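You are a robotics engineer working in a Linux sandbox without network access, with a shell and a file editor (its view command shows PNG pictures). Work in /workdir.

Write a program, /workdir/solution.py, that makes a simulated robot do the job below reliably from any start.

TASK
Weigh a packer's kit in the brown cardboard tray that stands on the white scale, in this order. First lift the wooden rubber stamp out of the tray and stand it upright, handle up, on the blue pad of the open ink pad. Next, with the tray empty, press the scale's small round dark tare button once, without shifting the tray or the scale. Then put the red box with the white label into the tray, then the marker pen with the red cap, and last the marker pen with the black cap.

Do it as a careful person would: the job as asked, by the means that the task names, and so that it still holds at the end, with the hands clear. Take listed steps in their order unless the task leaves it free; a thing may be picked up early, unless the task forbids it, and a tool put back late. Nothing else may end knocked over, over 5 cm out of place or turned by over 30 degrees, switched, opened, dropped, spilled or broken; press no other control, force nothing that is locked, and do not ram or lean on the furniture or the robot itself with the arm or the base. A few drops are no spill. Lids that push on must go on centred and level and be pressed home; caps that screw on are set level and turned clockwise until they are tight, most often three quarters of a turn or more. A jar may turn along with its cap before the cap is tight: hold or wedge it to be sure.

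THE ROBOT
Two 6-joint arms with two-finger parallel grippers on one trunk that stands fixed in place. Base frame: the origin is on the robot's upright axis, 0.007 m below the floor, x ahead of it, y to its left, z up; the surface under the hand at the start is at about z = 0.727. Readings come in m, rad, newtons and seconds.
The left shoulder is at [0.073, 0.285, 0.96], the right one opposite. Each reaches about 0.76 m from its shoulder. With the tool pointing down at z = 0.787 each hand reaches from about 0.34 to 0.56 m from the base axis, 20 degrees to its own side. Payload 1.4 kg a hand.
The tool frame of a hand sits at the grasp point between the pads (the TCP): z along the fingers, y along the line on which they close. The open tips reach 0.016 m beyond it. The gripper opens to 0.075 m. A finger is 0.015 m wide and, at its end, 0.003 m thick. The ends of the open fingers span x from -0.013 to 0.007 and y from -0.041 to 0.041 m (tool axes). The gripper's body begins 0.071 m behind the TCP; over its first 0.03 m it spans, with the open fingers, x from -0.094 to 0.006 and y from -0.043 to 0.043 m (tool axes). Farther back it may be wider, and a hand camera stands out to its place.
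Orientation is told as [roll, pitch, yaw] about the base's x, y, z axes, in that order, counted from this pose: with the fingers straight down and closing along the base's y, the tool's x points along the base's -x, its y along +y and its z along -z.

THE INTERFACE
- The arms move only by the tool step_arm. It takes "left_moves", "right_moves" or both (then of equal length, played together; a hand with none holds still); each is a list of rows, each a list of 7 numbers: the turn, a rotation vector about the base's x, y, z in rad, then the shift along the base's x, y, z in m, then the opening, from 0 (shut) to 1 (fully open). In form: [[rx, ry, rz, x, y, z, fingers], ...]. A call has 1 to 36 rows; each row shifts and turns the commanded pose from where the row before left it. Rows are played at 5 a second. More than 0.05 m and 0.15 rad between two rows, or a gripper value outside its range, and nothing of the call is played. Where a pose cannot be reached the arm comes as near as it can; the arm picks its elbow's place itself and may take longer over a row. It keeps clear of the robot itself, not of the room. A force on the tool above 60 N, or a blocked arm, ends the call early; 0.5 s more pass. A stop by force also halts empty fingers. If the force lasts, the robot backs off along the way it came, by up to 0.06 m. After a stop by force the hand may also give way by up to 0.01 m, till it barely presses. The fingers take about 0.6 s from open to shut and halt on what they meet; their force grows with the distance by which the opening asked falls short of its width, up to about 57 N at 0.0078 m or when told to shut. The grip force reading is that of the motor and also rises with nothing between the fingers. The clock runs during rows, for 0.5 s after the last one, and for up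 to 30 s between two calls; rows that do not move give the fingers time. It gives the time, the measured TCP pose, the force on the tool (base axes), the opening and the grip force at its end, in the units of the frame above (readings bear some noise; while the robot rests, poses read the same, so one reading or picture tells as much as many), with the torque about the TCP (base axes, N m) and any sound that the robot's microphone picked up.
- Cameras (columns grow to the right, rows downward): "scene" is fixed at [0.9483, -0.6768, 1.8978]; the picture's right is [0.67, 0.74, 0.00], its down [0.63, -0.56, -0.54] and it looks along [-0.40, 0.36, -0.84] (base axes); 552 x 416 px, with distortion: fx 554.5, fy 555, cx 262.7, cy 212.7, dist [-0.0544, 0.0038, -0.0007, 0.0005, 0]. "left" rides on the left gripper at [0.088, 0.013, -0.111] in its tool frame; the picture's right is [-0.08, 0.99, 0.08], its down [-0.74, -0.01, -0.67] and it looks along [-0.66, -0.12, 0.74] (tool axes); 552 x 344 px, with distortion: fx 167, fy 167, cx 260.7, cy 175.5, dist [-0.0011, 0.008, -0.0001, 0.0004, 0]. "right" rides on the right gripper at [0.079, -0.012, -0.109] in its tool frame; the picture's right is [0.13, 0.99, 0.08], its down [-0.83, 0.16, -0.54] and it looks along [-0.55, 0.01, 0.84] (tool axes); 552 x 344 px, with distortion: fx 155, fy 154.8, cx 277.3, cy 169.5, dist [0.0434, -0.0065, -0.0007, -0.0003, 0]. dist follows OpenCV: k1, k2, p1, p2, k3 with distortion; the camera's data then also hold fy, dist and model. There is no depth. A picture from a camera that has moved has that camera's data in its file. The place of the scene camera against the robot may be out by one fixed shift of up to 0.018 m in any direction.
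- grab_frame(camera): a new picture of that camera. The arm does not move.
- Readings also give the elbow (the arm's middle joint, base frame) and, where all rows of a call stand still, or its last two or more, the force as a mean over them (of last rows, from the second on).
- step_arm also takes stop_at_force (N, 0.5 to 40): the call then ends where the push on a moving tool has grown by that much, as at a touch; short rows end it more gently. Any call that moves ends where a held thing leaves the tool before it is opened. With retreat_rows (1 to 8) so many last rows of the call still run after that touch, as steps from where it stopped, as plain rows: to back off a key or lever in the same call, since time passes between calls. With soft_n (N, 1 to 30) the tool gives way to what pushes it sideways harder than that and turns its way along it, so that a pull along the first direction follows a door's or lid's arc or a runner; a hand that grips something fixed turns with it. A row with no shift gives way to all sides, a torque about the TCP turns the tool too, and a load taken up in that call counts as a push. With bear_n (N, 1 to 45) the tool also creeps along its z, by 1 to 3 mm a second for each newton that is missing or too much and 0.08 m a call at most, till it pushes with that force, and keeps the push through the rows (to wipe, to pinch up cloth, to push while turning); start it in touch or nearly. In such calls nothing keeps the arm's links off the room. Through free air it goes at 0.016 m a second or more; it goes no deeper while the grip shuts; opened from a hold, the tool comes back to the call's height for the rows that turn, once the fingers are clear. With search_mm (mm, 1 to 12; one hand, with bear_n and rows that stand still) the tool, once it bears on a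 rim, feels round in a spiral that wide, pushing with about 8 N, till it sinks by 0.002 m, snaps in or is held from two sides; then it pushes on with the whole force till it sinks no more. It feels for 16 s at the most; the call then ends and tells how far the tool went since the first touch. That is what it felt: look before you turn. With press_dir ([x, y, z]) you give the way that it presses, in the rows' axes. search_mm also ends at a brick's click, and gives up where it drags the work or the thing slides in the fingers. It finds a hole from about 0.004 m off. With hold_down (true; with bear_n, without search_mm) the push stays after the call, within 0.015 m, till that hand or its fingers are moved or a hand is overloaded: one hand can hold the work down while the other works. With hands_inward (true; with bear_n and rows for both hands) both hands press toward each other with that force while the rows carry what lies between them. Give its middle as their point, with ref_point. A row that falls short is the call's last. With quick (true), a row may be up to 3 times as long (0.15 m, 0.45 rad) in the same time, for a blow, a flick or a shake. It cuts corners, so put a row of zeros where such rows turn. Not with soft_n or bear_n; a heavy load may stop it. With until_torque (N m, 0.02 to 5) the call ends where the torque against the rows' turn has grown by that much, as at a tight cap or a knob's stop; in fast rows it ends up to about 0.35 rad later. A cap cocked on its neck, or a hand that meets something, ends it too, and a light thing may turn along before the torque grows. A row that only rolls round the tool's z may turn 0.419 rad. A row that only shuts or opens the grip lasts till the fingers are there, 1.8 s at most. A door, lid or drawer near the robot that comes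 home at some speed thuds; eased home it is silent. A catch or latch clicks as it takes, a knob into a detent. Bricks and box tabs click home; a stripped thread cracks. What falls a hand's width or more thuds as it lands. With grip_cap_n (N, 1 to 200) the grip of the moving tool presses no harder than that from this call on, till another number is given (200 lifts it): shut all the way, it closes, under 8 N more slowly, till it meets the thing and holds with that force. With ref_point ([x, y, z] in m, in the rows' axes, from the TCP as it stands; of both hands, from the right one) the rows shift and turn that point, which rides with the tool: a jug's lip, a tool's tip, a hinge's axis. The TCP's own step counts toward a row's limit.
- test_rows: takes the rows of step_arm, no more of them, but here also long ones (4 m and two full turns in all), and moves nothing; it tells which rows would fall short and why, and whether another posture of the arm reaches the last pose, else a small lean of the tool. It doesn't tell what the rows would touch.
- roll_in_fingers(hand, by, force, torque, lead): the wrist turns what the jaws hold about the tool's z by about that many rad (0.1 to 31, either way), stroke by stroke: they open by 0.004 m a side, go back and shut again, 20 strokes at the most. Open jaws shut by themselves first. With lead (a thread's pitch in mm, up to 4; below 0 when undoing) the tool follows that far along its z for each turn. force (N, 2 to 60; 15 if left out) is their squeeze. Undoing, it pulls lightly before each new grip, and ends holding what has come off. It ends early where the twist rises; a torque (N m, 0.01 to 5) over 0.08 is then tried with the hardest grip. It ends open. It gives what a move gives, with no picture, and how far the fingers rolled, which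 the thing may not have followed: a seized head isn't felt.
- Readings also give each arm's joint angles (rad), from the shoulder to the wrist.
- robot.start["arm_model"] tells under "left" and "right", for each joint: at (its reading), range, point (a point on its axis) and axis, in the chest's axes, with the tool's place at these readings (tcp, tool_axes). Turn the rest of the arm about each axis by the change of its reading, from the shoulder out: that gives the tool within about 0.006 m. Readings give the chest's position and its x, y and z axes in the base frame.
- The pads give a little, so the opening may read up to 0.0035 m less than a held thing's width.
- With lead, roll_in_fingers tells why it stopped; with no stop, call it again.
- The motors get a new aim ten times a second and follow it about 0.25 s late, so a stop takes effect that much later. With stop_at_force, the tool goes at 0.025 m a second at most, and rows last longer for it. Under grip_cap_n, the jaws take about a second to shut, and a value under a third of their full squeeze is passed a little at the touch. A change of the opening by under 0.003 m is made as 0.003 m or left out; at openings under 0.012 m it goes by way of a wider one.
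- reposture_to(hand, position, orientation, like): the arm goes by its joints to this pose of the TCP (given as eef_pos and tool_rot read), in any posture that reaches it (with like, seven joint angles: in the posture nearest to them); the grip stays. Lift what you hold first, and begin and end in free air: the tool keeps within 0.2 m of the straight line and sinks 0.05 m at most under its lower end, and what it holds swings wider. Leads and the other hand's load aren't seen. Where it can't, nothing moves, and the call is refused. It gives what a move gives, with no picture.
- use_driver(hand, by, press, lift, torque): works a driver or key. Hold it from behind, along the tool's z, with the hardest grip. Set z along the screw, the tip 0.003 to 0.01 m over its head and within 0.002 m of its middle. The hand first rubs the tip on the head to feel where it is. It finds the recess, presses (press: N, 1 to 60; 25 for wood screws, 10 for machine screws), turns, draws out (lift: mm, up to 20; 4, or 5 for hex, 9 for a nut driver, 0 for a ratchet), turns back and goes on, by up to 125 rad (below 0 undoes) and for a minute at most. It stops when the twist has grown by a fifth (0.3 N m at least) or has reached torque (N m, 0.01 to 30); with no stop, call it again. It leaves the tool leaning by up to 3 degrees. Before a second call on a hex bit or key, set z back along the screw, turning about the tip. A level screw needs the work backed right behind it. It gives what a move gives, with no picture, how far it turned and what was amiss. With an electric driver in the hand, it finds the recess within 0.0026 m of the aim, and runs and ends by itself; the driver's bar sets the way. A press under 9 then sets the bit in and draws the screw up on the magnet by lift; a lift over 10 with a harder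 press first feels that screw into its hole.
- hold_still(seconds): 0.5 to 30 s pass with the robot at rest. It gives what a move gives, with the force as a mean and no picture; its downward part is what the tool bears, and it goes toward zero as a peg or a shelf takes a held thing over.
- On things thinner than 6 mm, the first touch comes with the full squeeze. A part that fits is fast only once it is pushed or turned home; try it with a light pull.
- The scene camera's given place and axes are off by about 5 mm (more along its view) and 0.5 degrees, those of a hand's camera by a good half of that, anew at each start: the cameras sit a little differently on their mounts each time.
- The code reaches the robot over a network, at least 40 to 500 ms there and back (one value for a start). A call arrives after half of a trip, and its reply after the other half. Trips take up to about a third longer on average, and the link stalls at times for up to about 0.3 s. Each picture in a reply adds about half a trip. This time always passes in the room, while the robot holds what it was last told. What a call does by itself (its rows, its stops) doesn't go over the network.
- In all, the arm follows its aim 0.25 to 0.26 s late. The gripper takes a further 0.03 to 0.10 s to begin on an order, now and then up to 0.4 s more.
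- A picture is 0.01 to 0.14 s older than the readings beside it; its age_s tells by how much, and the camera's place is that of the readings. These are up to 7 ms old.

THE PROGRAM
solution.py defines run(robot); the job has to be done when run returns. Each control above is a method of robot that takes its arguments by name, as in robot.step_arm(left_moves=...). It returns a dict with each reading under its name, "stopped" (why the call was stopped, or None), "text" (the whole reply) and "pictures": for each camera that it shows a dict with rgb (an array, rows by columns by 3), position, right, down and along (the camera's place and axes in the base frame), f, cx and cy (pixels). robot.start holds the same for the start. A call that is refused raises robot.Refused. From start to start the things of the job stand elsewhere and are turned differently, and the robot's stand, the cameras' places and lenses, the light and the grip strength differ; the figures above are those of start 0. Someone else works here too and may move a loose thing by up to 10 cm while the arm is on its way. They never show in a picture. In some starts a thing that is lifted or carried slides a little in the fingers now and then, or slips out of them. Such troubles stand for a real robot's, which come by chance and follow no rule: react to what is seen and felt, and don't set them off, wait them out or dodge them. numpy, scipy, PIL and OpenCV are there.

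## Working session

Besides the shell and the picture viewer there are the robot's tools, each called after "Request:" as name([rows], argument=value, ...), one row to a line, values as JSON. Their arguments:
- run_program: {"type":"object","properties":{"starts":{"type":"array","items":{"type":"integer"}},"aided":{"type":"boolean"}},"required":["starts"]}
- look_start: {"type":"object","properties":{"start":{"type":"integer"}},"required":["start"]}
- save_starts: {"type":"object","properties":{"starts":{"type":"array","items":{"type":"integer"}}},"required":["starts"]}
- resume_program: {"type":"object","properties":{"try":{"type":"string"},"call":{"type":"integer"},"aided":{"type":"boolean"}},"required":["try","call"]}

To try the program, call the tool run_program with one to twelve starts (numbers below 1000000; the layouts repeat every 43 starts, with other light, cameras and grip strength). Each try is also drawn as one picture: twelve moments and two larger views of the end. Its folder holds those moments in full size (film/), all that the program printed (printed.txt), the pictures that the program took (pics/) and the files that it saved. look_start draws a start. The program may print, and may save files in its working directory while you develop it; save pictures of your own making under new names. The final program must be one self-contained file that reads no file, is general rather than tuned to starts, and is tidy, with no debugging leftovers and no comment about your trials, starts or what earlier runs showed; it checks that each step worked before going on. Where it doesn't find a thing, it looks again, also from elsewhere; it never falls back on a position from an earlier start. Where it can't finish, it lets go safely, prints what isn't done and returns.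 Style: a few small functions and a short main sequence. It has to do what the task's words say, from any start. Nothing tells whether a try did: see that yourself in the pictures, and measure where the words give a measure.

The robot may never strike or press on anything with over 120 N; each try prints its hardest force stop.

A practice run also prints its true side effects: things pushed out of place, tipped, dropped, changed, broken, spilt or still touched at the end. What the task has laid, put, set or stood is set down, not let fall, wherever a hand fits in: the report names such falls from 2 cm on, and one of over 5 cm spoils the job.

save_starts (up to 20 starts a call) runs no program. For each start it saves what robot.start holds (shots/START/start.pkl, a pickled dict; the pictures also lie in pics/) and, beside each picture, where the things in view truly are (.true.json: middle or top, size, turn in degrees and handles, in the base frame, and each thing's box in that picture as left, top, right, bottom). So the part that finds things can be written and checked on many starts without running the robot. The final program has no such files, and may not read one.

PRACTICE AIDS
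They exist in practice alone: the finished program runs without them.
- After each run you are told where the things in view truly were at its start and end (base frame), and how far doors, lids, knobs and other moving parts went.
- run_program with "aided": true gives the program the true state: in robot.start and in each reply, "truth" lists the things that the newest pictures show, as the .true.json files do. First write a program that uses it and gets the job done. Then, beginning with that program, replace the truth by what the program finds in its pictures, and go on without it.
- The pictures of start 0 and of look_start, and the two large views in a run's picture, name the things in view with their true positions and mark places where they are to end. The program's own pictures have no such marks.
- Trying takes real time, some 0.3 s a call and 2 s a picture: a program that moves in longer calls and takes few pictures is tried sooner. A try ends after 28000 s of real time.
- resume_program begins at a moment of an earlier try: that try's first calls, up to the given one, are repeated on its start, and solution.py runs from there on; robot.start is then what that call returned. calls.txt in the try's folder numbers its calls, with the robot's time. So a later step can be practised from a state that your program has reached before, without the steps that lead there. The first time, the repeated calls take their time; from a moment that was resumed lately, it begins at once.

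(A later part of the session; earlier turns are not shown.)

```bash
cd /workdir; cat src/d_find.py src/e_kin.py src/f_hand.py
```

```text
def displaced(things, groups, twists):
    """The things after each group has moved by its twist, and each group's motion."""
    moved, motions = dict(things), []
    for (names, frame, _), twist in zip(groups, twists.reshape(-1, 6)):
        motions.append(frame @ twisted(np.eye(4), twist) @ inverse(frame))
        moved.update({name: motions[-1] @ moved[name] for name in names})
    return moved, motions


def fit(view, things, groups, reaches, start=()):
    """Move groups of things until their borders match the picture, searching so many pixels wide in each round.

    Each group is (names, frame, spread): how far, in degrees and millimetres along the frame's
    axes, it may plausibly have moved. The last groups begin with the motions in start.
    """
    stiffness = np.ravel([np.multiply(spread, [np.pi / 180] * 3 + [1e-3] * 3) for *_, spread in groups]) ** -2
    start = [np.eye(4)] * (len(groups) - len(start)) + list(start)
    twists = np.ravel([twist_between(np.eye(4), inverse(frame) @ motion @ frame)
                       for (_, frame, _), motion in zip(groups, start)])
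    members = [name for name in things if any(name in names for names, *_ in groups)]
    for reach in reaches:
        moved, rows = displaced(things, groups, twists)[0], []
        for name in members:
            points, gain, miss, weight = edge_misses(view, name, moved, reach)
            slopes = [np.hstack([np.cross(points - frame[:3, 3], gain) @ frame[:3, :3], gain @ frame[:3, :3]])
                      * (name in names) for names, frame, _ in groups]
            rows.append((np.hstack(slopes), miss, weight))
        slope, miss, weight = (np.concatenate(column) for column in zip(*rows))
        step = np.zeros(len(twists))
        for _ in range(5):
            weighted = slope.T * weight / (1 + (4 * (miss - slope @ step) / reach) ** 2)
            step = np.linalg.solve(weighted @ slope + np.diag(stiffness), weighted @ miss - stiffness * twists)
        twists += step
    return displaced(things, groups, twists)


def ramp(value, zero, one):
    return np.clip((value - zero) / (one - zero), 0, 1)


def presence(view, name, things):
    """From 0 to 1: whether a thing should make a difference to the picture, and its colours show there."""
    points = core(name, things[name])
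    points = points[view.shows(view.project(points))]
    if not len(points):
        return 0.0
    (depth, colour), (other_depth, other_colour) = (
        first_hits(view.eye, unit(points - view.eye), group) for group in ({name: things[name]}, without(things, name)))
    colour *= (depth < other_depth) & (colour != other_colour)
    hues = hue(view.colours(view.project(points)[None])[0])
    wrong = np.sum((hues - hue(PALETTE[colour])) ** 2, 1)
    worst = max((np.percentile(wrong[colour == index], 15)  # glare may bleach most of a part
                 for index in range(1, len(PALETTE)) if np.sum(colour == index) > 8), default=0)
    return ramp(np.mean(colour > 0), 0.1, 0.35) * ramp(worst, 0.3, 0.12)


def agreement(view, name, things):
    """The share of a thing's borders that the picture bears out; low if it is mostly hidden."""
    shown, whole = (visible_edges(view, name, group)[-1] for group in (things, {name: things[name]}))
    _, _, miss, weight = edge_misses(view, name, things, 3)
    share = np.sum(weight * (abs(miss) < 1.3)) / max(shown.sum(), 0.45 * whole.sum(), 1)
    return share * len(shown) / (len(shown) + 4) * (presence(view, name, things) if name in TO_CARRY else 1)


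def likeness(colours):
    """For each named colour, a map from 0 to 1 of how much the balanced pixels look like it."""
    (warm, yellow), light = np.moveaxis(hue(colours), -1, 0), np.log(colours.mean(-1) + 0.02)
    neutral = ramp(np.maximum(abs(warm), abs(yellow - 0.05)), 0.3, 0.15)
    brown = ramp(warm, 0.08, 0.16) * ramp(warm, 0.65, 0.5) * ramp(yellow, 0.15, 0.27)
    near_brown = cv2.GaussianBlur(brown, None, 6)
    above_brown = light - cv2.GaussianBlur(light * brown, None, 6) / (near_brown + 1e-3)
    bright = np.maximum(ramp(light + 2 * yellow, -0.1, 0.4), ramp(near_brown, 0.1, 0.2) * ramp(above_brown, 0.2, 0.6))
    return {"white": neutral * bright,
            "dark": neutral * (1 - bright) * ramp(light, -0.25, -0.65),
            "red": ramp(warm, 0.35, 0.6) * ramp(yellow, 0.5, 0.3),
            "blue": ramp(yellow, -0.15, -0.3) * ramp(warm, 0, -0.15),
            "brown": brown,
            "wood": brown * ramp(above_brown, -0.1, 0.2),
            "shaded wood": brown * ramp(above_brown, 0.2, -0.1)}


def search(view, name, start, others, reach, turns, cell=0.0025):
    """Slide and turn a thing level about a starting pose; gives the best match's score and pose."""
    middle = start[:3, 3]
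    corners = carried(start, np.vstack([part.points for part in SHAPES[name]])) - view.eye
    shadow = corners * ((middle - view.eye)[2] / np.minimum(corners[:, 2:], -0.01)) + view.eye
    size = min(np.linalg.norm(shadow - middle, axis=1).max() + 0.02, 0.2)
    ground, patch = level_grid(middle, reach + size, cell), level_grid(middle, size, cell)
    pixels, rays = view.project(ground), (ground - view.eye).reshape(-1, 3)
    unhidden = first_hits(view.eye, unit(rays), others)[0] * unit(rays)[:, 2] < corners[:, 2].max() + 0.002
    seen = view.shows(pixels) & unhidden.reshape(ground.shape[:2])
    evidence = {colour: np.float32((like - 0.4) * seen) for colour, like in likeness(view.colours(pixels)).items()}
    rays, best = unit(patch - view.eye).reshape(-1, 3), (-1.0, start)
    for angle in turns:
        pose = twisted(start, np.array([0, 0, np.radians(angle), 0, 0, 0]))
        drawing = first_hits(view.eye, rays, {name: pose})[1].reshape(patch.shape[:2])
        scores, weights = [], []
        for colour in np.unique(drawing[drawing > 0]):
            inside = np.float32(drawing == colour)
            rim = cv2.dilate(inside, np.ones((7, 7))) - inside
            kernel = inside / inside.sum() - rim / max(rim.sum(), 1)
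            scores.append(cv2.matchTemplate(evidence[COLOUR_NAMES[colour]], kernel, cv2.TM_CCORR))
            weights.append(inside.sum() ** 0.25)
        if scores:
            score = np.average(scores, axis=0, weights=weights)
            _, top, _, cells = cv2.minMaxLoc(score)
            if top > best[0]:
                best = top, shift(*(np.array(cells) - (len(score) - 1) / 2) * cell) @ pose
    return best


# ---------------------------------------------------------------- the arm's geometry


class Linkage:
    """One arm: a swivel, three pitch joints in an upright plane, a side joint and a roll."""

    def __init__(self, model, chest):
        points, at = np.array(model["point"]) + chest, model["at"]
        tool = pose_of(np.array(model["tcp"]) + chest, np.array(model["tool_axes"]).T)
        self.origin = np.append(points[0, :2], points[1, 2])
        self.shoulder = np.linalg.norm(points[1] - self.origin)
        wrist = points[6] + tool[:3, 2] * ((points[5] - points[6]) @ tool[:3, 2])
        self.wrist = carried(inverse(tool), wrist)
        links = np.diff([points[1], points[3], points[4], wrist], axis=0)
        self.lengths = np.linalg.norm(links, axis=1)
        self.crook = at[3] - np.arccos(unit(links[0]) @ unit(links[1]))
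        self.limits = np.delete(model["range"], 2, axis=0)  # the third joint is rigid

    def posture(self, tools):
        """For each tool pose: its four attitude angles, the room (rad) to the joints' ends, and the joints."""
        across, fingers = tools[..., :3, 1], tools[..., :3, 2]
        wrist = tools[..., :3, 3] + tools[..., :3, :3] @ self.wrist - self.origin
        outward = unit(wrist * [1, 1, 0])
        normal = np.cross(UP, outward)
        swivel = np.arctan2(outward[..., 1], outward[..., 0])
        pitch = np.arctan2(np.sum(fingers * outward, -1), -fingers[..., 2])
        side = np.arcsin(np.sum(fingers * normal, -1).clip(-1, 1))
        roll = np.arctan2(-np.sum(tools[..., :3, 0] * normal, -1), np.sum(across * normal, -1))
        upper, fore, last = self.lengths
        far = np.sum(wrist * outward, -1) - self.shoulder - last * np.sin(pitch)
        high = wrist[..., 2] + last * np.cos(pitch)
        stretch = (far ** 2 + high ** 2 - upper ** 2 - fore ** 2) / (2 * upper * fore)
        bend = np.arccos(stretch.clip(-1, 1))
        lean = np.arctan2(far, high) - np.arctan2(fore * np.sin(bend), upper + fore * np.cos(bend))
        elbow = bend + self.crook
        joints = np.stack([swivel, lean, elbow, np.pi - pitch - lean - elbow, np.pi / 2 + side, roll], -1)
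        room = np.minimum(joints - self.limits[:, 0], self.limits[:, 1] - joints).min(-1)
        room = np.min([room, 1.5 * (0.995 - stretch), 1.9 - abs(swivel), 1.3 - abs(side), 3 * (far - 0.1)], axis=0)
        return np.stack([swivel, pitch, side, roll], -1), room, joints


def attitude(swivel, pitch, side, roll):
    return turn("ZYX", (swivel, -pitch, side)) @ turn("z", roll) @ FINGERS_DOWN



# ---------------------------------------------------------------- moving a hand

FULL_GAP = 0.075
PLAY = np.radians([0.17, 0.65, 0.25, 0.12, 0.2, 0.17])  # how far each joint trails its command
LEANS = np.array([turn("xy", lean) for lean in sorted(product(range(-14, 15, 2), repeat=2), key=np.linalg.norm)])
TOUCH = 7.0  # newtons upward that the joints' friction does not explain


class Trouble(Exception):
    """A step did not go as it should."""


class Hand:
    """One hand. Its true pose is the motors' reading plus an error that its camera measures."""

    def __init__(self, robot, side):
        self.robot, self.side = robot, side
        self.arm = Linkage(robot.start["arm_model"][side], robot.start["chest position"])
        self.error, self.wound, self.opening = np.zeros(6), np.zeros(6), 1.0
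        self.load = {}  # what it holds, with its pose in tool axes
        self.held_gap, self.heard = 0.0, ""
        self.read(robot.start)
        self.mount = self.given_mount = inverse(self.motors) @ View(robot.start["pictures"][side]).pose

    def read(self, reply):
        position, angles, self.gap, self.force = (
            reply[f"{self.side}_{key}"] for key in ("eef_pos", "tool_rot", "finger_gap", "force"))
        self.motors = shift(*position) @ turn("xyz", np.degrees(angles)) @ FINGERS_DOWN
        self.heard += str(reply.get("heard") or "")

    @property
    def pose(self):
        return twisted(self.motors, self.error)

    def posture(self, tools):
        return self.arm.posture(twisted(tools, -self.error))

    def within_reach(self, pose):
        """The pose, leant about the TCP as little as the arm's reach demands."""
        leant = LEANS @ pose
        leant[:, :3, 3] = pose[:3, 3]
        return leant[np.argmax(np.minimum(self.posture(leant)[1], 0.04))]

    def path(self, start, end):
        """Poses along a straight line, turning the way that keeps the wrist within its range."""
        ends = np.array([start, end])
        ends = np.hstack([ends[:, :3, 3], np.degrees(self.arm.posture(ends)[0])])
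        span = abs(ends[1] - ends[0])
        count = int(max(np.linalg.norm(span[:3]) / 0.02, span[3:].sum() / 6)) + 2
        return [self.within_reach(shift(*point[:3]) @ attitude(*point[3:])) for point in np.linspace(*ends, count)]

    def parts(self):
        """All that rides with the hand, in base axes."""
        local = {"finger +": shift(y=self.gap / 2), "finger -": shift(y=-self.gap / 2), "palm": np.eye(4), **self.load}
        return {name: self.pose @ pose for name, pose in local.items()}

    def take_up_play(self, motors, twist):
        """Lengthen a step by what friction swallows in the joints that it reverses."""
        joints = self.arm.posture(np.array([motors, *(twisted(motors, 1e-4 * nudge) for nudge in np.eye(6))]))[2]
        gearing = (joints[1:] - joints[0]).T / 1e-4
        change = gearing @ twist
        extra = np.clip(np.sign(change) * PLAY - self.wound, -2 * abs(change), 2 * abs(change))
        self.wound = np.clip(self.wound + change + extra, -PLAY, PLAY)
        return twist + np.linalg.pinv(gearing, 1e-3) @ extra

    def play(self, twists, **options):
        """Play small steps and come to rest."""
        rows, motors = [], self.motors
        for twist in np.array([*twists, np.zeros(6)]):
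            row = self.take_up_play(motors, twist)
            row /= max(np.linalg.norm(row[:3]) / 0.149, np.linalg.norm(row[3:]) / 0.049, 1)
            rows.append([*row.tolist(), self.opening])
            motors = twisted(motors, twist)
        for first in range(0, len(rows), 36):
            reply = self.robot.step_arm(**{f"{self.side}_moves": rows[first:first + 36]}, **options)
            self.read(reply)
            if reply["stopped"] or self.load and self.gap < self.held_gap - 0.006:
                raise Trouble(reply["stopped"] or "the load is slipping out of the fingers")
            if any("out of reach" in key for key in reply):
                break

    def follow(self, poses):
        self.play([twist_between(a, b) for a, b in zip([self.pose, *poses], poses)])

    def step(self, twist, **options):
        count = int(max(np.linalg.norm(twist[:3]) / 0.07, np.linalg.norm(twist[3:]) / 0.01)) + 1
        self.play([np.divide(twist, count)] * count, **options)

    def creep(self, goal, tolerance=0.0015, leeway=0.0015):
        """Close in on a pose, within a tolerance sideways and a leeway in height; end at a touch below."""
        for _ in range(9):
            miss = twist_between(self.pose, self.within_reach(goal))
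            arrived = np.linalg.norm(miss[:5] * (0.06, 0.06, 0.06, 1, 1)) < tolerance and abs(miss[5]) < leeway
            if arrived or miss[5] < 0 and self.force[2] > TOUCH:
                break
            miss[5] = max(miss[5], min(0.6 * miss[5], -4 * leeway))
            self.step(miss)

    def touch_down(self):
        """Lower the hand in small steps until it stops following, as it does once it rests on something."""
        aim = self.motors[2, 3]
        for _ in range(7):
            if self.motors[2, 3] < aim + 0.0035 and self.force[2] < TOUCH:
                self.step((0, 0, 0, 0, 0, -0.0025))
                aim -= 0.0025

    def set_fingers(self, gap, sink=0.0, **options):
        self.opening = min(gap / FULL_GAP, 1.0)
        self.play([(0, 0, 0, 0, 0, -sink / 4)] * 4, **options)
        self.wait_for_fingers()

    def wait_for_fingers(self):
        for _ in range(10):
            gap = self.gap
            self.read(self.robot.hold_still(seconds=0.5))
            if abs(self.gap - gap) < 0.0005:
                break
```

```bash
cd /workdir; cat src/g_bench.py src/h_plan.py
```

```text
# ---------------------------------------------------------------- keeping track of the things

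# How far a fit may move things: degrees about x, y, z and millimetres along them.
CAMERA = (3, 3, 4, 12, 12, 12)
SCENE = (0.5, 0.5, 4, 12, 12, 12)
LENS = (0.17, 0.17, 0.17, 2.5, 2.5, 2.5)
STILL = (0.01, 0.01, 2, 3, 3, 0.01)
SLID = (0.01, 0.01, 10, 20, 20, 0.01)
LOOSE = (10, 10, 10, 20, 20, 15)
GRIPPED = (3, 15, 3, 10, 1.5, 10)

# The poses in which a thing can rest on a level surface, the usual one first.
RESTS = {"tray": [shift(z=0.018)], "scale": [shift(z=0.018)], "ink pad": [shift(z=0.014)],
         "box": [shift(z=0.0175), shift(z=0.0175) @ turn("y", 180),
                 shift(z=0.035) @ turn("y", 90), shift(z=0.035) @ turn("y", -90)],
         "red pen": [shift(z=0.009)], "black pen": [shift(z=0.009)],
         "stamp": [shift(z=0.039), shift(z=0.015) @ turn("x", 88), shift(z=0.023) @ turn("y", 106)]}
TRAY_FLOOR = 0.004
SEEN, CLEARLY_SEEN = 0.45, 0.8  # share of a thing's borders that must show for it to count as seen


def level_frame(pose):
    return shift(*pose[:3, 3])


def firm(things):
    """The things that do not roll aside."""
    return {name: pose for name, pose in things.items() if "pen" not in name}


def has_room(name, pose, things):
    return name not in TO_CARRY or clearance(core(name, shift(z=0.004) @ pose), without(firm(things), name)) > 0


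def locate(view, name, start, others, reach):
    rough = search(view, name, start, others, reach, range(0, 360, 15), 0.004)[1]
    return search(view, name, rough, others, 0.02, range(0, 360, 10))[1]


def surface_under(spot, things, table):
    """The point on which a thing would come to lie at a spot."""
    sky = np.append(spot[:2], table + 1)
    rays = unit(level_grid(-UP, 0.005, 0.005).reshape(-1, 3))
    return sky - UP * min(np.median(first_hits(sky, rays, firm(things))[0]), 1)


def settled(name, pose, things, table):
    """The pose in which a thing comes to rest if it is let go, and does not tumble."""
    rest = max(RESTS[name], key=lambda rest: rest[2, :3] @ pose[2, :3])
    (a, b), (c, d) = (pose @ inverse(rest))[:2, :2]
    return shift(*surface_under(pose[:3, 3], things, table)) @ turn("z", np.degrees(np.arctan2(c - b, a + d))) @ rest


def comb(view, name, things, others, table):
    """Search patch by patch round a thing's last place, on whatever surface is there; gives the best poses."""
    spots = [surface_under(spot, without(things, name), table)
             for spot in level_grid(things[name][:3, 3], 0.06, 0.03).reshape(-1, 3)]
    found = [search(view, name, shift(*spot) @ rest, others, 0.018, range(0, 360, 12), 0.003)
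             for spot, rest in product(spots, RESTS[name])]
    return [pose for _, pose in sorted(found, key=lambda match: -match[0]) if has_room(name, pose, things)][:8]


def rolled_apart(things, name):
    """Where the pens lie after the black one was let go on the red one: side by side, either way round."""
    red, black = things.get("red pen"), things.get("black pen")
    if name != "black pen" or np.linalg.norm((black - red)[:2, 3]) > 0.03:
        return []
    aside = 0.0095 * np.cross(UP, black[:3, 0])
    return [{name: shift(*offset) @ black, "red pen": pose_of(black[:3, 3] - offset, red[:3, :3])}
            for offset in (aside, -aside)]


def refit_load(view, hand, name, things):
    """Where a held thing is, allowing that it may have slid or swung in the fingers."""
    believed, score = hand.parts()[name], agreement(view, name, things)
    choices = [(SEEN, believed), (score, things[name])]
    for swing, slide in product(range(-80, 81, 20), (0, -0.012, 0.012)) if score < 0.6 else ():
        guess = hand.pose @ turn("y", swing) @ shift(slide, 0, 0.003) @ hand.load[name]
        moved = fit(view, {**things, name: guess}, [([name], hand.pose, GRIPPED)], (16, 10, 6, 4, 3, 2))[0]
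        if clearance(carried(hand.pose, hand_skin(0)), {name: moved[name]}) < -0.002:  # still between the fingers
            choices.append((agreement(view, name, moved) - 0.1, moved[name]))
    return max(choices, key=lambda choice: choice[0])[1]


class Bench:
    """The robot's hands and what it believes about the things in front of it."""

    def __init__(self, robot):
        self.robot = robot
        self.hands = [Hand(robot, side) for side in ("left", "right")]
        self.active = self.hands[0]
        self.table = 0.72  # only fixes the scale of the first picture; the hands measure their height over it
        self.things, self.handled, self.tried_grasps = {}, set(), []

    def obstacles(self, hand, name=None):
        return {**without(self.things, name), "table": shift(z=self.table - 0.005),
                "trunk": shift(*(self.robot.start["chest position"] + hand.error[3:]))}

    def view(self, hand=None):
        camera = hand.side if hand else "scene"
        view = View(self.robot.grab_frame(camera=camera)["pictures"][camera])
        if hand:
            hand.motors = view.pose @ inverse(hand.given_mount)
            view.pose = hand.pose @ hand.mount
        middle = view.eye + view.pose[:3, 2] * (self.table - view.eye[2]) / min(view.pose[2, 2], -0.7)
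        if self.things:
            middle[:2] = np.mean([pose[:2, 3] for pose in self.things.values()], 0)
        view.balance(np.array([*middle[:2], self.table]), {**self.things, **(hand.parts() if hand else {})})
        return view, middle

    def survey(self):
        """Find all things afresh with the scene camera; gives the names of those in doubt."""
        self.things = things = {}
        view, middle = self.view()
        for name in ("tray", "ink pad", "box", "red pen", "black pen"):
            things[name] = locate(view, name, shift(0.45, middle[1], self.table) @ RESTS[name][0], things, 0.6)
            things = fit(view, things, [([name], level_frame(things[name]), SLID)], (4, 3, 2))[0]
        tray = things["tray"]
        things = max((fit(view, {**things, "scale": tray @ turn("z", yaw)}, [(["scale"], tray, SLID)], (4, 3, 2))[0]
                      for yaw in (0, 180)), key=lambda guess: agreement(view, "scale", guess))
        along_view = pose_of(tray[:3, 3], Rotation.align_vectors([unit(tray[:3, 3] - view.eye)], [UP])[0].as_matrix())
        groups = [([name], level_frame(pose), SLID) for name, pose in things.items()]
        things, motions = fit(view, things, groups + [(list(things), along_view, (0.01,) * 5 + (50,))], (3, 2, 2))
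        self.table += motions[-1][2, 3]
        self.known_top = ConvexHull([pose[:2, 3] for pose in things.values()]).equations
        self.things = {**things, "stamp": things["tray"] @ shift(z=TRAY_FLOOR) @ RESTS["stamp"][0]}
        return [name for name in things if agreement(view, name, self.things) < 0.5]

    def match(self, view, hand, name, guess, offset):
        """Fit the camera to a picture and then each thing a little, from a guess at both.

        Gives the fit's merit, each thing's agreement, the things as the camera would have them,
        and the motion of the whole room that stands for the camera's error.
        """
        things = {**self.things, **guess}
        everything = {**things, **(hand.parts() if hand else {})}
        groups = [([held], hand.pose, GRIPPED) for held in hand.load] if hand else []
        groups += [(list(things), level_frame(hand.pose if hand else things["tray"]), CAMERA if hand else SCENE)]
        rough = fit(view, everything, groups, (20, 12, 8) if hand else (8,), [offset])[1]
        raised = carried(shift(z=0.006) @ things[name], skin(name))
        leaning = name in self.handled and clearance(raised, without(things, name)) < 0.005
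        spreads = {**dict.fromkeys(things, STILL), name: LOOSE if leaning and hand else SLID}
        groups = [([other], level_frame(things[other]), spread) for other, spread in spreads.items()] + groups
        moved, (*_, motion) = fit(view, everything, groups, (10, 6, 4, 3, 2, 2) if hand else (5, 3, 2, 2), rough)
        scores = {other: agreement(view, other, moved) for other in moved}
        scores["tray"] += 0.4 * max(scores["scale"] - scores["tray"], 0)  # the scale vouches for its tray
        scores[name] *= has_room(name, moved[name], {other: moved[other] for other in things})
        scores[name] *= 1 if is_near(moved[name], motion @ self.things[name], 0.025, 25) else 0.8
        merit = sum(np.square(list(scores.values()))) + scores[name] - np.sum((motion[:2, 2] / 0.2) ** 2)
        return merit, {**scores, **dict.fromkeys(guess, scores[name])}, moved, motion

    def adopt_best(self, view, hand, name, guesses, offsets):
        """Try guesses until one fits well, and take over what the best shows; gives the thing's agreement."""
        results = []
        for guess, offset in product(guesses, offsets):
            results.append(self.match(view, hand, name, guess, offset))
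            if results[-1][1][name] > CLEARLY_SEEN:
                break
        _, scores, moved, motion = max(results, key=lambda result: result[0])
        seen = {other: inverse(motion) @ moved[other] for other in self.things if scores[other] > SEEN}
        if hand:
            hand.load = {held: inverse(hand.pose) @ refit_load(view, hand, held, moved) for held in hand.load}
            if hand.gap > FULL_GAP - 0.002:
                lens = fit(view, moved, [(list(hand.parts()), view.pose, LENS)], (8, 5, 3, 2, 2))[1][0]
                hand.mount = inverse(lens @ hand.pose) @ view.pose
        if seen:
            self.things.update(seen)
            view.pose = inverse(motion) @ view.pose
        if hand:
            hand.error = twist_between(hand.motors, view.pose @ inverse(hand.mount))
        return scores[name]

    def look(self, hand, name, reach=0.13):
        """Update the things from a new picture (no hand: the scene's); True if it shows the named one."""
        view, was = self.view(hand)[0], self.things[name]
        offsets = [shift(x, y) for x, y in ((0, 0), (0.018, 0), (-0.018, 0), (0, 0.018), (0, -0.018))]
        score = self.adopt_best(view, hand, name, [{}, *rolled_apart(self.things, name)], offsets)
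        others = {**without(self.things, name), **(hand.parts() if hand else {})}
        if score < (SEEN if name in ("tray", "scale") else CLEARLY_SEEN):
            rests = RESTS[name] if name in self.handled else RESTS[name][:1]
            found = [locate(view, name, shift(*was[:2, 3], self.table) @ rest, others, reach) for rest in rests]
            if score < SEEN and name in TO_CARRY:
                found += comb(view, name, self.things, others, self.table)
            score = self.adopt_best(view, hand, name, [{}, *({name: pose} for pose in found)], offsets[:1])
        return score > SEEN

    def see(self, hand, name):
        if not self.look(hand, name):
            raise Trouble(f"the {hand.side} hand's camera does not show the {name}")


# ---------------------------------------------------------------- choosing grips, places and ways

HOVER = 0.06
STROKE = 0.05
DETOUR = 4  # the cost of setting a thing down on the way


def grips(name):
    """The ways to hold a thing, each as (cost, tool pose in the thing's axes)."""
    if name == "stamp":
        return [(abs(pitch) / 30 + 3 * (depth < 0),
                 shift(z=0.0235) @ turn("ZY", (yaw, pitch)) @ FINGERS_DOWN @ shift(max(depth, 0), 0, depth))
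                for yaw, pitch, depth in product(range(0, 360, 15), range(-70, 71, 10), (0.004, -0.005))]
    if name == "box":
        return [(abs(pitch) / 15, turn("YZ", (face, yaw)) @ shift(z=height - 0.013) @ on_tips(pitch))
                for face, height in ((0, 0.0175), (180, 0.0175), (90, 0.03), (-90, 0.03))
                for yaw, pitch in product((90, -90), range(-25, 36, 5))]
    depths = {side: min((8 - 11 * abs(np.sin(np.radians(side)))) / np.cos(np.radians(side)), 7) / 1000
              for side in range(-36, 37, 6)}  # the table stops the lower finger
    return [(abs(pitch) / 20 + abs(side / 16) ** 3 + abs(along) / 20,
             shift(x=along / 1000) @ turn("ZX", (yaw, side)) @ shift(z=-depths[side]) @ on_tips(pitch))
            for along, yaw, side, pitch in product((0, -20, 20, -40, 40, -55, 55), (0, 180), depths,
                                                   (-30, -20, -10, 0, 10, 20, 30, 35, 40, 44))]


def on_tips(pitch):
    """The hand pitched toward its camera side, with the lowest corner of its tips at height zero."""
    return turn("y", -pitch) @ FINGERS_DOWN @ shift(-0.007 * np.sign(pitch), 0, -0.016)


def rakes(bench, name, way):
    """The ways to set shut fingertips behind a pen, with room for a stroke one way along its y."""
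    points, others, choices = hand_skin(0), without(bench.things, name), []
    for yaw, side, pitch in product(range(0, 360, 10), (40, -40, 48, -48, 54, -54, 58, -58), range(-10, 31, 10)):
        pose = shift(0, -way * 0.023, 0.002) @ turn("ZX", (yaw, side)) @ on_tips(pitch)
        if clearance(carried(pose, points), {name: np.eye(4)}) > -0.002:
            choices += [((abs(along) + abs(side)) / 20, shift(x=along / 1000) @ pose) for along in range(-54, 55, 27)]
    drawn = bench.things[name] @ shift(y=way * STROKE)
    return [(cost, pose) for cost, pose in choices if clearance(carried(drawn @ pose, points), others) > 0.005]


def viewpoints(bench, name):
    """Tool poses, as (cost, pose), from which a hand's camera looks down on a thing."""
    middle, points = bench.things[name][:3, 3], core(name, bench.things[name])
    stances = np.array([turn("ZXY", angles) @ FINGERS_DOWN
                        for angles in product(range(-120, 121, 30), range(-45, 46, 15), range(-45, 16, 15))])
    choices = []
    for eye in level_grid(middle + 0.24 * UP, 0.16, 0.04).reshape(-1, 3):
        depth = first_hits(eye, unit(points - eye), without(bench.things, name))[0]
        hidden = np.mean(depth < np.linalg.norm(points - eye, axis=1))
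        x, y, z = (unit(middle - eye) @ stances[:, :3, :3]).T
        off_centre = (np.arctan2(x, z) / 0.25 + 1) ** 2 + (np.arcsin(y) / 0.7) ** 2
        choices += [(8 * hidden + 10 * np.linalg.norm((eye - middle)[:2]) + 2 * off,
                     shift(*eye) @ stance @ shift(*-bench.active.mount[:3, 3]))
                    for off, stance in zip(off_centre, stances) if off < 1]
    return choices


def strain(hand, tools):
    """How awkward each tool pose is; infinite where it, or the way up from it, is out of reach."""
    angles, room, _ = hand.posture(np.stack([tools, shift(z=HOVER) @ tools]))
    room = room.min(0)
    return np.where(room > 0.03, 0.3 / (abs(room) + 0.05), np.inf) + angles[0] ** 2 @ (0.5, 0.5, 1, 0.1)


def options(hand, costs, tools, points, obstacles, margin=0.0009):
    """The tool poses that are in reach and leave the points clear, as (cost, index), cheapest first."""
    costs = np.add(costs, strain(hand, tools))
    for index in np.argsort(costs)[:np.isfinite(costs).sum()]:
        if clearance(carried(tools[index], points), obstacles) > margin:
            yield costs[index], index


def best_pose(bench, name, choices, gap, margin):
    """The hand and the pose, of several (cost, pose) at a thing, that go together best."""
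    costs, tools = (np.array(column) for column in zip(*choices))
    offers = [(*next(options(hand, costs, tools, hand_skin(gap), bench.obstacles(hand, name), margin), (np.inf, 0)), hand)
              for hand in bench.hands]
    cost, index, hand = min(offers, key=lambda offer: offer[0])
    if np.isinf(cost):
        raise Trouble(f"no hand reaches the {name}")
    return hand, tools[index]


OPEN_GAP = {"stamp": FULL_GAP, "box": FULL_GAP, "red pen": 0.042, "black pen": 0.042}
NARROW_GAP = {"stamp": 0.048, "box": FULL_GAP, "red pen": 0.028, "black pen": 0.028}
RELEASE_GAP = {"stamp": 0.055, "box": FULL_GAP, "red pen": 0.023, "black pen": 0.023}


def best_release(bench, hand, name, hold, places):
    """The cost and the tool pose of the best way to set a held thing on one of the places."""
    if not places:
        return np.inf, None
    tools = np.array([pose for _, pose in places]) @ hold
    turning = np.linalg.norm(tools[:, :3, :3] - hand.pose[:3, :3], axis=(1, 2)) * bool(hand.load)
    cost, index = next(options(hand, [cost for cost, _ in places] + turning, tools, hand_skin(RELEASE_GAP[name]),
                               bench.obstacles(hand, name)), (np.inf, 0))
    return cost, tools[index]


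def best_grip(bench, name, places):
    """The hand and hold that best serve to pick a thing up for one of the places, if there are any."""
    costs, holds = (np.array(column) for column in zip(*grips(name)))
    tools = bench.things[name] @ holds
    for tried in bench.tried_grasps:  # a second attempt should differ from the first
        costs = costs + np.exp(-np.sum(((tools - tried) * (2, 2, 2, 50)) ** 2, axis=(1, 2)))
    least, best = np.inf, None
    for hand in bench.hands:
        for cost, index in options(hand, costs, tools, hand_skin(NARROW_GAP[name]), bench.obstacles(hand, name)):
            if cost > least:
                break
            cost += best_release(bench, hand, name, holds[index], places)[0]
            if cost < least:
                least, best = cost, (hand, holds[index])
    return best


def route(bench, hand, goal):
    """The lowest way up, across and down to a pose that stays in reach and clear of all things."""
    points = np.vstack([hand_skin(hand.gap), *(carried(hold, skin(name)) for name, hold in hand.load.items())])
    obstacles = bench.obstacles(hand)
    trunk = {"trunk": shift(x=-0.012) @ obstacles.pop("trunk")}
    for rise, drop in sorted(product(np.arange(0, 0.21, 0.025), repeat=2), key=sum):
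        first, last = shift(z=rise) @ hand.pose, shift(z=drop) @ goal
        across = hand.path(first, last)
        if hand.posture(across[1:])[1].min() > 0 and all(
                clearance(carried(pose, points), obstacles) > 0.009 + 0.012 * (0 < index < len(across) - 1)
                and clearance(carried(pose, points), trunk) > 0 for index, pose in enumerate(across)):
            return [*hand.path(hand.pose, first), *across, *hand.path(last, goal)]
    raise Trouble(f"there is no clear way for the {hand.side} hand")


def places_on_pad(bench, name):
    """The stamp upright on the blue pad, about lengthwise."""
    return [(abs(askew) / 15, bench.things["ink pad"] @ shift(z=0.003) @ turn("z", yaw + askew) @ RESTS[name][0])
            for yaw, askew in product((0, 180), range(-20, 21, 5))]


def places_by_wall(bench, name):
    """The box lengthwise in the tray, a finger's thickness from one wall."""
    return [(abs(tilt) / 3 + (15 - aside) / 3,
             bench.things["tray"] @ shift(0, side * aside / 1000, TRAY_FLOOR + 0.002 + abs(tilt) * 0.0006)
             @ turn("XZ", (tilt, yaw)) @ rest)
            for side, yaw, aside, tilt in product((1, -1), (90, -90), (15, 12, 9), (0, -5, 5, -10, 10))
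            for rest in RESTS[name]]


def places_beside_box(bench, name):
    """A pen lengthwise in the lane between the box and the tray's wall, the lower the better."""
    floor = bench.things["tray"] @ shift(z=TRAY_FLOOR) @ RESTS[name][0]
    box = carried(inverse(floor) @ bench.things["box"], skin("box"))[:, 1]
    lane = np.clip((box.max() + 0.0615 if box.mean() < 0 else box.min() - 0.0615) / 2, -0.046, 0.046)
    places = [((height / 12) ** 2 + abs(aside) / 5 + abs(tilt) / 6,
               floor @ shift(0, lane + aside / 1000, height / 1000) @ turn("y", tilt))
              for height, aside, tilt in product(range(6, 40, 3), (0, -3, 3), (0, -8, 8, -16, 16))]
    return [(cost + abs(roll) / 10, pose @ turn("ZX", (yaw, roll))) for cost, pose in places
            if clearance(carried(pose, skin(name)), without(bench.things, name)) > 0
            for yaw, roll in product((0, 180), (0, -12, 12, -24, 24))]


def places_on_table(bench, name):
    """Free spots among the things, from where a thing can be taken again with a better grip."""
    now = {**bench.things, **bench.active.parts()}[name][:3, 3]
    spots = level_grid(np.append(now[:2], bench.table + 0.003), 0.4, 0.03).reshape(-1, 3)
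    spots = spots[(spots[:, :2] @ bench.known_top[:, :2].T + bench.known_top[:, 2]).max(1) < 0.01]
    stands = np.array([shift(*spot) @ turn("z", yaw) for spot, yaw in product(spots, range(0, 360, 30))])
    tools = stands[:, None] @ [turn("z", yaw) @ on_tips(0) for yaw in (0, 90, 180, 270)]
    costs = np.min([np.sort(strain(hand, tools))[:, 1] + 5 * np.linalg.norm(bench.things["tray"][:3, 3] - hand.arm.origin)
                    for hand in bench.hands], 0) + 5 * np.linalg.norm(stands[:, :3, 3] - now, axis=1)
    return [(DETOUR + cost + 8 * (rest is not RESTS[name][0]), stand @ rest)
            for cost, stand in zip(costs, stands) if np.isfinite(cost) for rest in RESTS[name]
            if clearance(carried(stand @ rest, skin(name)), without(bench.things, name)) > 0.03]
```

```bash
cd /workdir; cat src/i_job.py; cat dev/tail.py
```

```text
# ---------------------------------------------------------------- the steps of the job

GOALS = {"stamp": (places_on_pad, "ink pad"), "box": (places_by_wall, "tray"),
         "red pen": (places_beside_box, "tray"), "black pen": (places_beside_box, "tray")}
SQUEEZE = {"stamp": 25, "box": 1.5, "red pen": 20, "black pen": 20}  # newtons; the box is a light carton
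WIDTHS = {"stamp": (0.03,), "box": (0.069, 0.034), "red pen": (0.017,), "black pen": (0.017,)}
BUTTON = shift(-0.056, 0.112, 0.002)
TRIES = 7


def park(bench, *hands):
    for hand in hands:
        rest = shift(0.29, 0.46 if hand.side == "left" else -0.46, bench.table + 0.25) @ FINGERS_DOWN
        if np.linalg.norm((rest - hand.pose)[:3, 3]) > 0.05:
            hand.follow(route(bench, hand, rest))


def travel(bench, hand, goal):
    park(bench, *(other for other in bench.hands if other is not hand))
    bench.active = hand
    if not hand.load and hand.opening < 1:
        hand.set_fingers(FULL_GAP, grip_cap_n=200)
    hand.follow(route(bench, hand, goal))
    hand.creep(goal, 0.01, 0.015)


def look_from_above(bench, name):
    hand, pose = best_pose(bench, name, viewpoints(bench, name), FULL_GAP, 0.015)
    travel(bench, hand, pose)
    return bench.look(hand, name, 0.2)


def find(bench, name):
    """Look for a thing from the working hand, from above, and with all cameras while the hands are away."""
    if bench.look(bench.active, name):
        return
    with suppress(Trouble):
        if look_from_above(bench, name):
            return
    park(bench, *bench.hands)
    if not any(bench.look(camera, name, 0.5) for camera in (None, *bench.hands)):
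        if "pen" not in name or not has_arrived(bench, name):
            raise Trouble(f"the {name} is not to be seen")
        print(f"The {name} was let go inside the tray and shows nowhere else, so it lies hidden there.")


def take_stock(bench):
    if bench.survey():
        park(bench, *bench.hands)
        for name in bench.survey():
            find(bench, name)
    for hand in bench.hands:
        bench.look(hand, "tray")


def point_at(bench, name, choices, margin):
    """Bring shut fingertips to the best of several (cost, pose in a thing's axes); gives the hand."""
    hand, tool = best_pose(bench, name, [(cost, bench.things[name] @ pose) for cost, pose in choices], 0, margin)
    pose = inverse(bench.things[name]) @ tool
    travel(bench, hand, shift(z=HOVER + 0.015) @ tool)
    bench.see(hand, name)
    if not is_near(bench.things[name] @ pose, tool, 0.03, 15):
        raise Trouble(f"the {name} has moved")
    hand.set_fingers(0, grip_cap_n=10)
    hand.heard = ""
    hand.creep(shift(z=0.02) @ bench.things[name] @ pose, 0.003, 0.005)
    bench.look(hand, name)
    hand.creep(bench.things[name] @ pose)
    return hand


def rake_in(bench, name):
    """Reach over a pen that lies too far off for a grip, and draw it nearer."""
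    pen = bench.things[name]
    way = min((1, -1), key=lambda way: min(np.linalg.norm(carried(pen, (0, way * 0.05, 0)) - hand.arm.origin)
                                           for hand in bench.hands))
    hand = point_at(bench, name, rakes(bench, name, way), 0.008)
    hand.touch_down()
    hand.step((0, 0, 0, *(way * STROKE * pen[:3, 1])))


def hover_over(bench, name):
    """Bring the best hand over a thing, choosing again if the thing turns out to lie elsewhere."""
    for _ in range(4):
        planned = bench.things[name]
        grip = best_grip(bench, name, GOALS[name][0](bench, name) + places_on_table(bench, name))
        if not grip:
            if "pen" in name and planned[2, 3] < bench.table + 0.015:
                rake_in(bench, name)
            raise Trouble(f"no hand could take the {name} where it lay")
        hand, hold = grip
        bench.tried_grasps.append(planned @ hold)
        travel(bench, hand, shift(z=HOVER + 0.02) @ planned @ hold)
        bench.see(hand, name)
        if is_near(bench.things[name], planned, 0.022, 12) and np.isfinite(strain(hand, bench.things[name] @ hold)):
            return hand, hold
    raise Trouble(f"the {name} does not stay in place")


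def straddle(hand, grasp):
    """The box barely fits: lower one finger beside it, lean on it, then bring the other one down."""
    tips = {side: shift(0, side * FULL_GAP / 2, 0.016) for side in (1, -1)}
    tilts = {side: grasp @ tip @ turn("x", side * 11) @ inverse(tip) for side, tip in tips.items()}
    side = max(tilts, key=lambda side: min(hand.posture(tilts[side])[1], 0.3))
    tilted, outward = tilts[side], side * grasp[:3, 1]
    hand.creep(shift(*(0.006 * outward + 0.025 * UP)) @ tilted, 0.003, 0.005)
    hand.creep(shift(*(0.006 * outward + 0.005 * UP)) @ tilted, 0.003, 0.002)
    hand.creep(shift(*(-0.005 * outward + 0.005 * UP)) @ tilted, 0.002, 0.002)
    return shift(*(-0.007 * outward)) @ grasp


def pick(bench, name):
    hand, hold = hover_over(bench, name)
    grasp, others = bench.things[name] @ hold, without(bench.things, name)
    hand.opening = max([gap for gap in np.linspace(NARROW_GAP[name], OPEN_GAP[name], 5)
                        if clearance(carried(grasp, hand_skin(gap)), others) > 0.003], default=NARROW_GAP[name]) / FULL_GAP
    hand.creep(shift(z=0.035) @ grasp, 0.004, 0.005)
    bench.see(hand, name)
    grasp = hand.within_reach(bench.things[name] @ hold)
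    if (abs(twist_between(hand.pose, grasp)) > (0.25, 0.25, 0.25, 0.012, 0.012, 0.06)).any():
        raise Trouble(f"the {name} has moved")
    sink = max(bench.table + 0.001 - carried(grasp, hand_skin(hand.gap))[:, 2].min(), 0)
    bench.handled.add(name)
    hand.creep(straddle(hand, grasp) if name == "box" else shift(z=sink) @ grasp, 0.002)
    if (hand.pose - grasp)[2, 3] > sink + 0.007:
        raise Trouble(f"the fingers did not get down round the {name}")
    if "pen" in name:
        hand.touch_down()
    hand.set_fingers(0, sink, grip_cap_n=SQUEEZE[name])
    if min(abs(hand.gap - width) for width in WIDTHS[name]) > 0.005:
        raise Trouble(f"the fingers missed the {name}")
    hand.error[5] += max((grasp - hand.pose)[2, 3] - 0.002, 0)  # what was felt counts for more than what was seen
    hand.load, hand.held_gap = {name: inverse(hand.pose) @ bench.things.pop(name)}, hand.gap
    hand.load[name][1, 3] = 0
    hand.step((0, 0, 0, 0, 0, 0.035))
    return hand


def let_go(bench, hand, gap):
    for name, hold in hand.load.items():
        bench.things[name] = settled(name, hand.pose @ hold, bench.things, bench.table)
    hand.load = {}
    hand.set_fingers(gap)
    start = hand.pose
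    for height in (0.012, 0.03, HOVER):
        hand.creep(shift(z=height) @ start, 0.008, 0.008)


def put(bench, hand, places, support=None):
    """Set the held thing down, looking again at it and at its place on the way down."""
    name, = hand.load

    def release_pose():
        cost, tool = best_release(bench, hand, name, inverse(hand.load[name]), places(bench, name))
        if np.isinf(cost):
            raise Trouble(f"the {name} cannot be set down as it is held")
        return tool

    goal, seen = release_pose(), not support
    for height in (HOVER + 0.01, 0.054, 0.034, 0.015):
        if height > HOVER or np.linalg.norm(twist_between(hand.pose, goal)[:5] * (0.1, 0.1, 0.1, 1, 1)) > 0.03:
            travel(bench, hand, shift(z=HOVER + 0.01) @ goal)
        if height < HOVER:
            hand.creep(shift(z=height) @ goal, 0.002, 0.004)
        seen |= bench.look(hand, support or "tray")
        if not seen:
            raise Trouble(f"the {hand.side} hand's camera does not show the {support}")
        goal = release_pose()
    hand.creep(goal, 0.002)
    if support != "tray":  # the tray would slide under a push
        hand.touch_down()
    let_go(bench, hand, RELEASE_GAP[name])


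def free_hand(bench):
    """Set down on the table whatever the working hand still holds, and lift the hand clear."""
    hand = bench.active
    hand.wait_for_fingers()
    hand.held_gap = hand.gap
    if hand.load and hand.gap > 0.008:
        spots = places_on_table(bench, *hand.load)
        try:
            return put(bench, hand, lambda *_: spots)
        except Trouble as trouble:
            print(f"Lowering the load where it is: {trouble}")
            hand.held_gap = 0
            hand.wait_for_fingers()
        for _ in range(30):
            if hand.load and hand.gap > 0.008 and hand.force[2] < TOUCH:
                hand.step((0, 0, 0, 0, 0, -0.006))
    let_go(bench, hand, hand.gap + 0.015)


def has_arrived(bench, name):
    local = inverse(bench.things[GOALS[name][1]]) @ bench.things[name]
    extent = abs(carried(local, skin(name))).max(0)
    if name == "stamp":
        return local[2, 2] > 0.98 and (extent < (0.05, 0.031, 0.088)).all()
    outermost = abs(local[:2, 3]) if extent[2] < 0.04 else extent[:2]  # what lies below the rim cannot stick out
    return (outermost < (0.078, 0.068)).all() and 0 < local[2, 3] < 0.052


def bring(bench, name):
    """Take a thing to its place and see that it is there, trying again after a miss or a slip."""
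    for _ in range(TRIES):
        try:
            put(bench, pick(bench, name), *GOALS[name])
        except Trouble as trouble:
            print(f"While bringing the {name}: {trouble}")
            free_hand(bench)
        find(bench, name)
        if has_arrived(bench, name):
            return
    raise Trouble(f"the {name} has not got to the {GOALS[name][1]}")


def press_tare(bench):
    """Press the button with shut fingers, a little deeper at each step, until it clicks."""
    choices = [(abs(pitch) / 15 + abs(side) / 8, BUTTON @ shift(z=0.005) @ turn("ZX", (yaw, side)) @ on_tips(pitch))
               for yaw, side, pitch in product(range(0, 360, 15), (0, -10, 10, -20, 20), (0, 10, 20, 30))]
    for _ in range(3):
        hand = point_at(bench, "scale", choices, 0.015)
        for _ in range(16):
            if "click" not in hand.heard and hand.force[2] < 2 * TOUCH:
                hand.step((0, 0, 0, 0, 0, -0.002))
        hand.creep(shift(z=HOVER) @ hand.pose, 0.01, 0.01)
        if "click" in hand.heard:
            return
    raise Trouble("the tare button did not click")


def check_all(bench):
    """With the hands clear, see that each thing is still in its place."""
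    for name in GOALS:
        park(bench, *bench.hands)
        if bench.look(None, name) and not has_arrived(bench, name):
            if look_from_above(bench, name) and not has_arrived(bench, name):
                bring(bench, name)


def run(robot):
    bench = Bench(robot)
    steps = {"find the things": lambda: take_stock(bench),
             "stand the stamp on the ink pad": lambda: bring(bench, "stamp"),
             "press the tare button": lambda: press_tare(bench),
             "put the box into the tray": lambda: bring(bench, "box"),
             "put the red pen into the tray": lambda: bring(bench, "red pen"),
             "put the black pen into the tray": lambda: bring(bench, "black pen"),
             "check the result": lambda: check_all(bench)}
    try:
        for label in list(steps):
            steps[label]()
            del steps[label]
    except (Trouble, robot.Refused) as trouble:
        print(f"Giving up: {trouble}")
        with suppress(Trouble, robot.Refused):
            free_hand(bench)
    with suppress(Trouble, robot.Refused):
        park(bench, *bench.hands)
    print("Not done: " + "; ".join(steps) if steps else "Done.")


# ======== development only
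import copy, pickle, time, traceback
np.set_printoptions(suppress=True, precision=3, linewidth=200)
def _tw(t): return '['+' '.join('%.1f'%v for v in np.multiply(t,[57.3]*3+[1000]*3))+']'
def _ps(p): return '(%.0f %.0f %.0f|%.0f %.0f %.0f)'%(*(p[:3,3]*1000),*Rotation.from_matrix(p[:3,:3]).as_euler('ZYX',degrees=True))
class _Rec:
    def __init__(s,robot): s.robot=robot; s.start=robot.start; s.log=[('start',None,robot.start)]; s.Refused=robot.Refused; s.n=0; s.t=0
    def __getattr__(s,k):
        def f(**a):
            r=getattr(s.robot,k)(**a); s.log.append((k,a,r)); s.n+=1; s.t=r.get('time_s',s.t)
            odd={k:v for k,v in r.items() if k=='heard' or 'reach' in k or (k=='stopped' and v)}
            if odd: print('   !',s.n,str(odd)[:260])
            return r
        return f
def _spy():
    g=globals()
    def wrap(owner,name,after):
        f=getattr(owner,name) if owner else g[name]
        def w(*a,**k):
            r=f(*a,**k); after(r,*a,**k); return r
        setattr(owner,name,w) if owner else g.update({name:w})
    M=[]; B=[]
    wrap(Bench,'match',lambda r,b,view,hand,name,*a:M.append((r,copy.copy(view))))
    def ab(r,*a):
        best=max(M,key=lambda m:m[0][0]); B.append((*best,'%d/%d'%([m is best for m in M].index(True),len(M)))); M.clear()
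    wrap(Bench,'adopt_best',ab)
    def lk(r,b,hand,name,*a,**k):
        best,view,_=B[-1]
        print(b.robot.n,'look',hand and hand.side,name,r,*[x[2] for x in B],' '.join('%s%.2f'%(k[:3],v) for k,v in best[1].items() if v>0.1 and k[:3]!='fin'),_ps(b.things[name]),hand and 'err'+_tw(hand.error),*[_ps(p) for p in (hand.load.values() if hand else ())])
        if '_SHOW' in g: g['_SHOW'](b.robot.n,view,best[2])
        B.clear()
    wrap(Bench,'look',lk)
    wrap(Hand,'creep',lambda r,h,goal,tol=.0015,lee=.0015:(lee<.0016 or np.linalg.norm(twist_between(h.pose,goal)[3:])>tol+lee) and print(h.robot.n,'  crept',_tw(twist_between(h.pose,goal)),'F',h.force))
    wrap(Hand,'set_fingers',lambda r,h,*a,**k:print(h.robot.n,'  fingers',h.gap,h.robot.log[-1][2][h.side+'_grip_force'],'F',h.force,'t',h.robot.t))
    wrap(None,'best_grip',lambda r,b,n,p:print(b.robot.n,'PLAN',n,r and (r[0].side,_ps(r[1]),np.degrees(r[0].posture(b.things[n]@r[1])[0]).round())))
    wrap(Bench,'survey',lambda r,b,*a:print('survey',r,b.table,{n:_ps(p) for n,p in b.things.items()}))
_spy(); _run=run
def run(robot):
    rec=_Rec(robot); t0=time.process_time()
    if '_SHOW' not in globals():
        import builtins; F=open('trace.txt','w',buffering=1)
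        def pr(*a):
            builtins.print(*a,file=F)
            if isinstance(a[0],str) and not a[0].startswith(('survey','   !')): builtins.print(' '.join(map(str,a))[-300:])
        globals()['print']=pr
    try: _run(rec)
    except Exception: print(traceback.format_exc())
    finally:
        print('calls',rec.n,'robot time',rec.t,'cpu %.0f'%(time.process_time()-t0))
        if '_SHOW' not in globals(): pickle.dump(rec.log,open('log.pkl','wb'))
```

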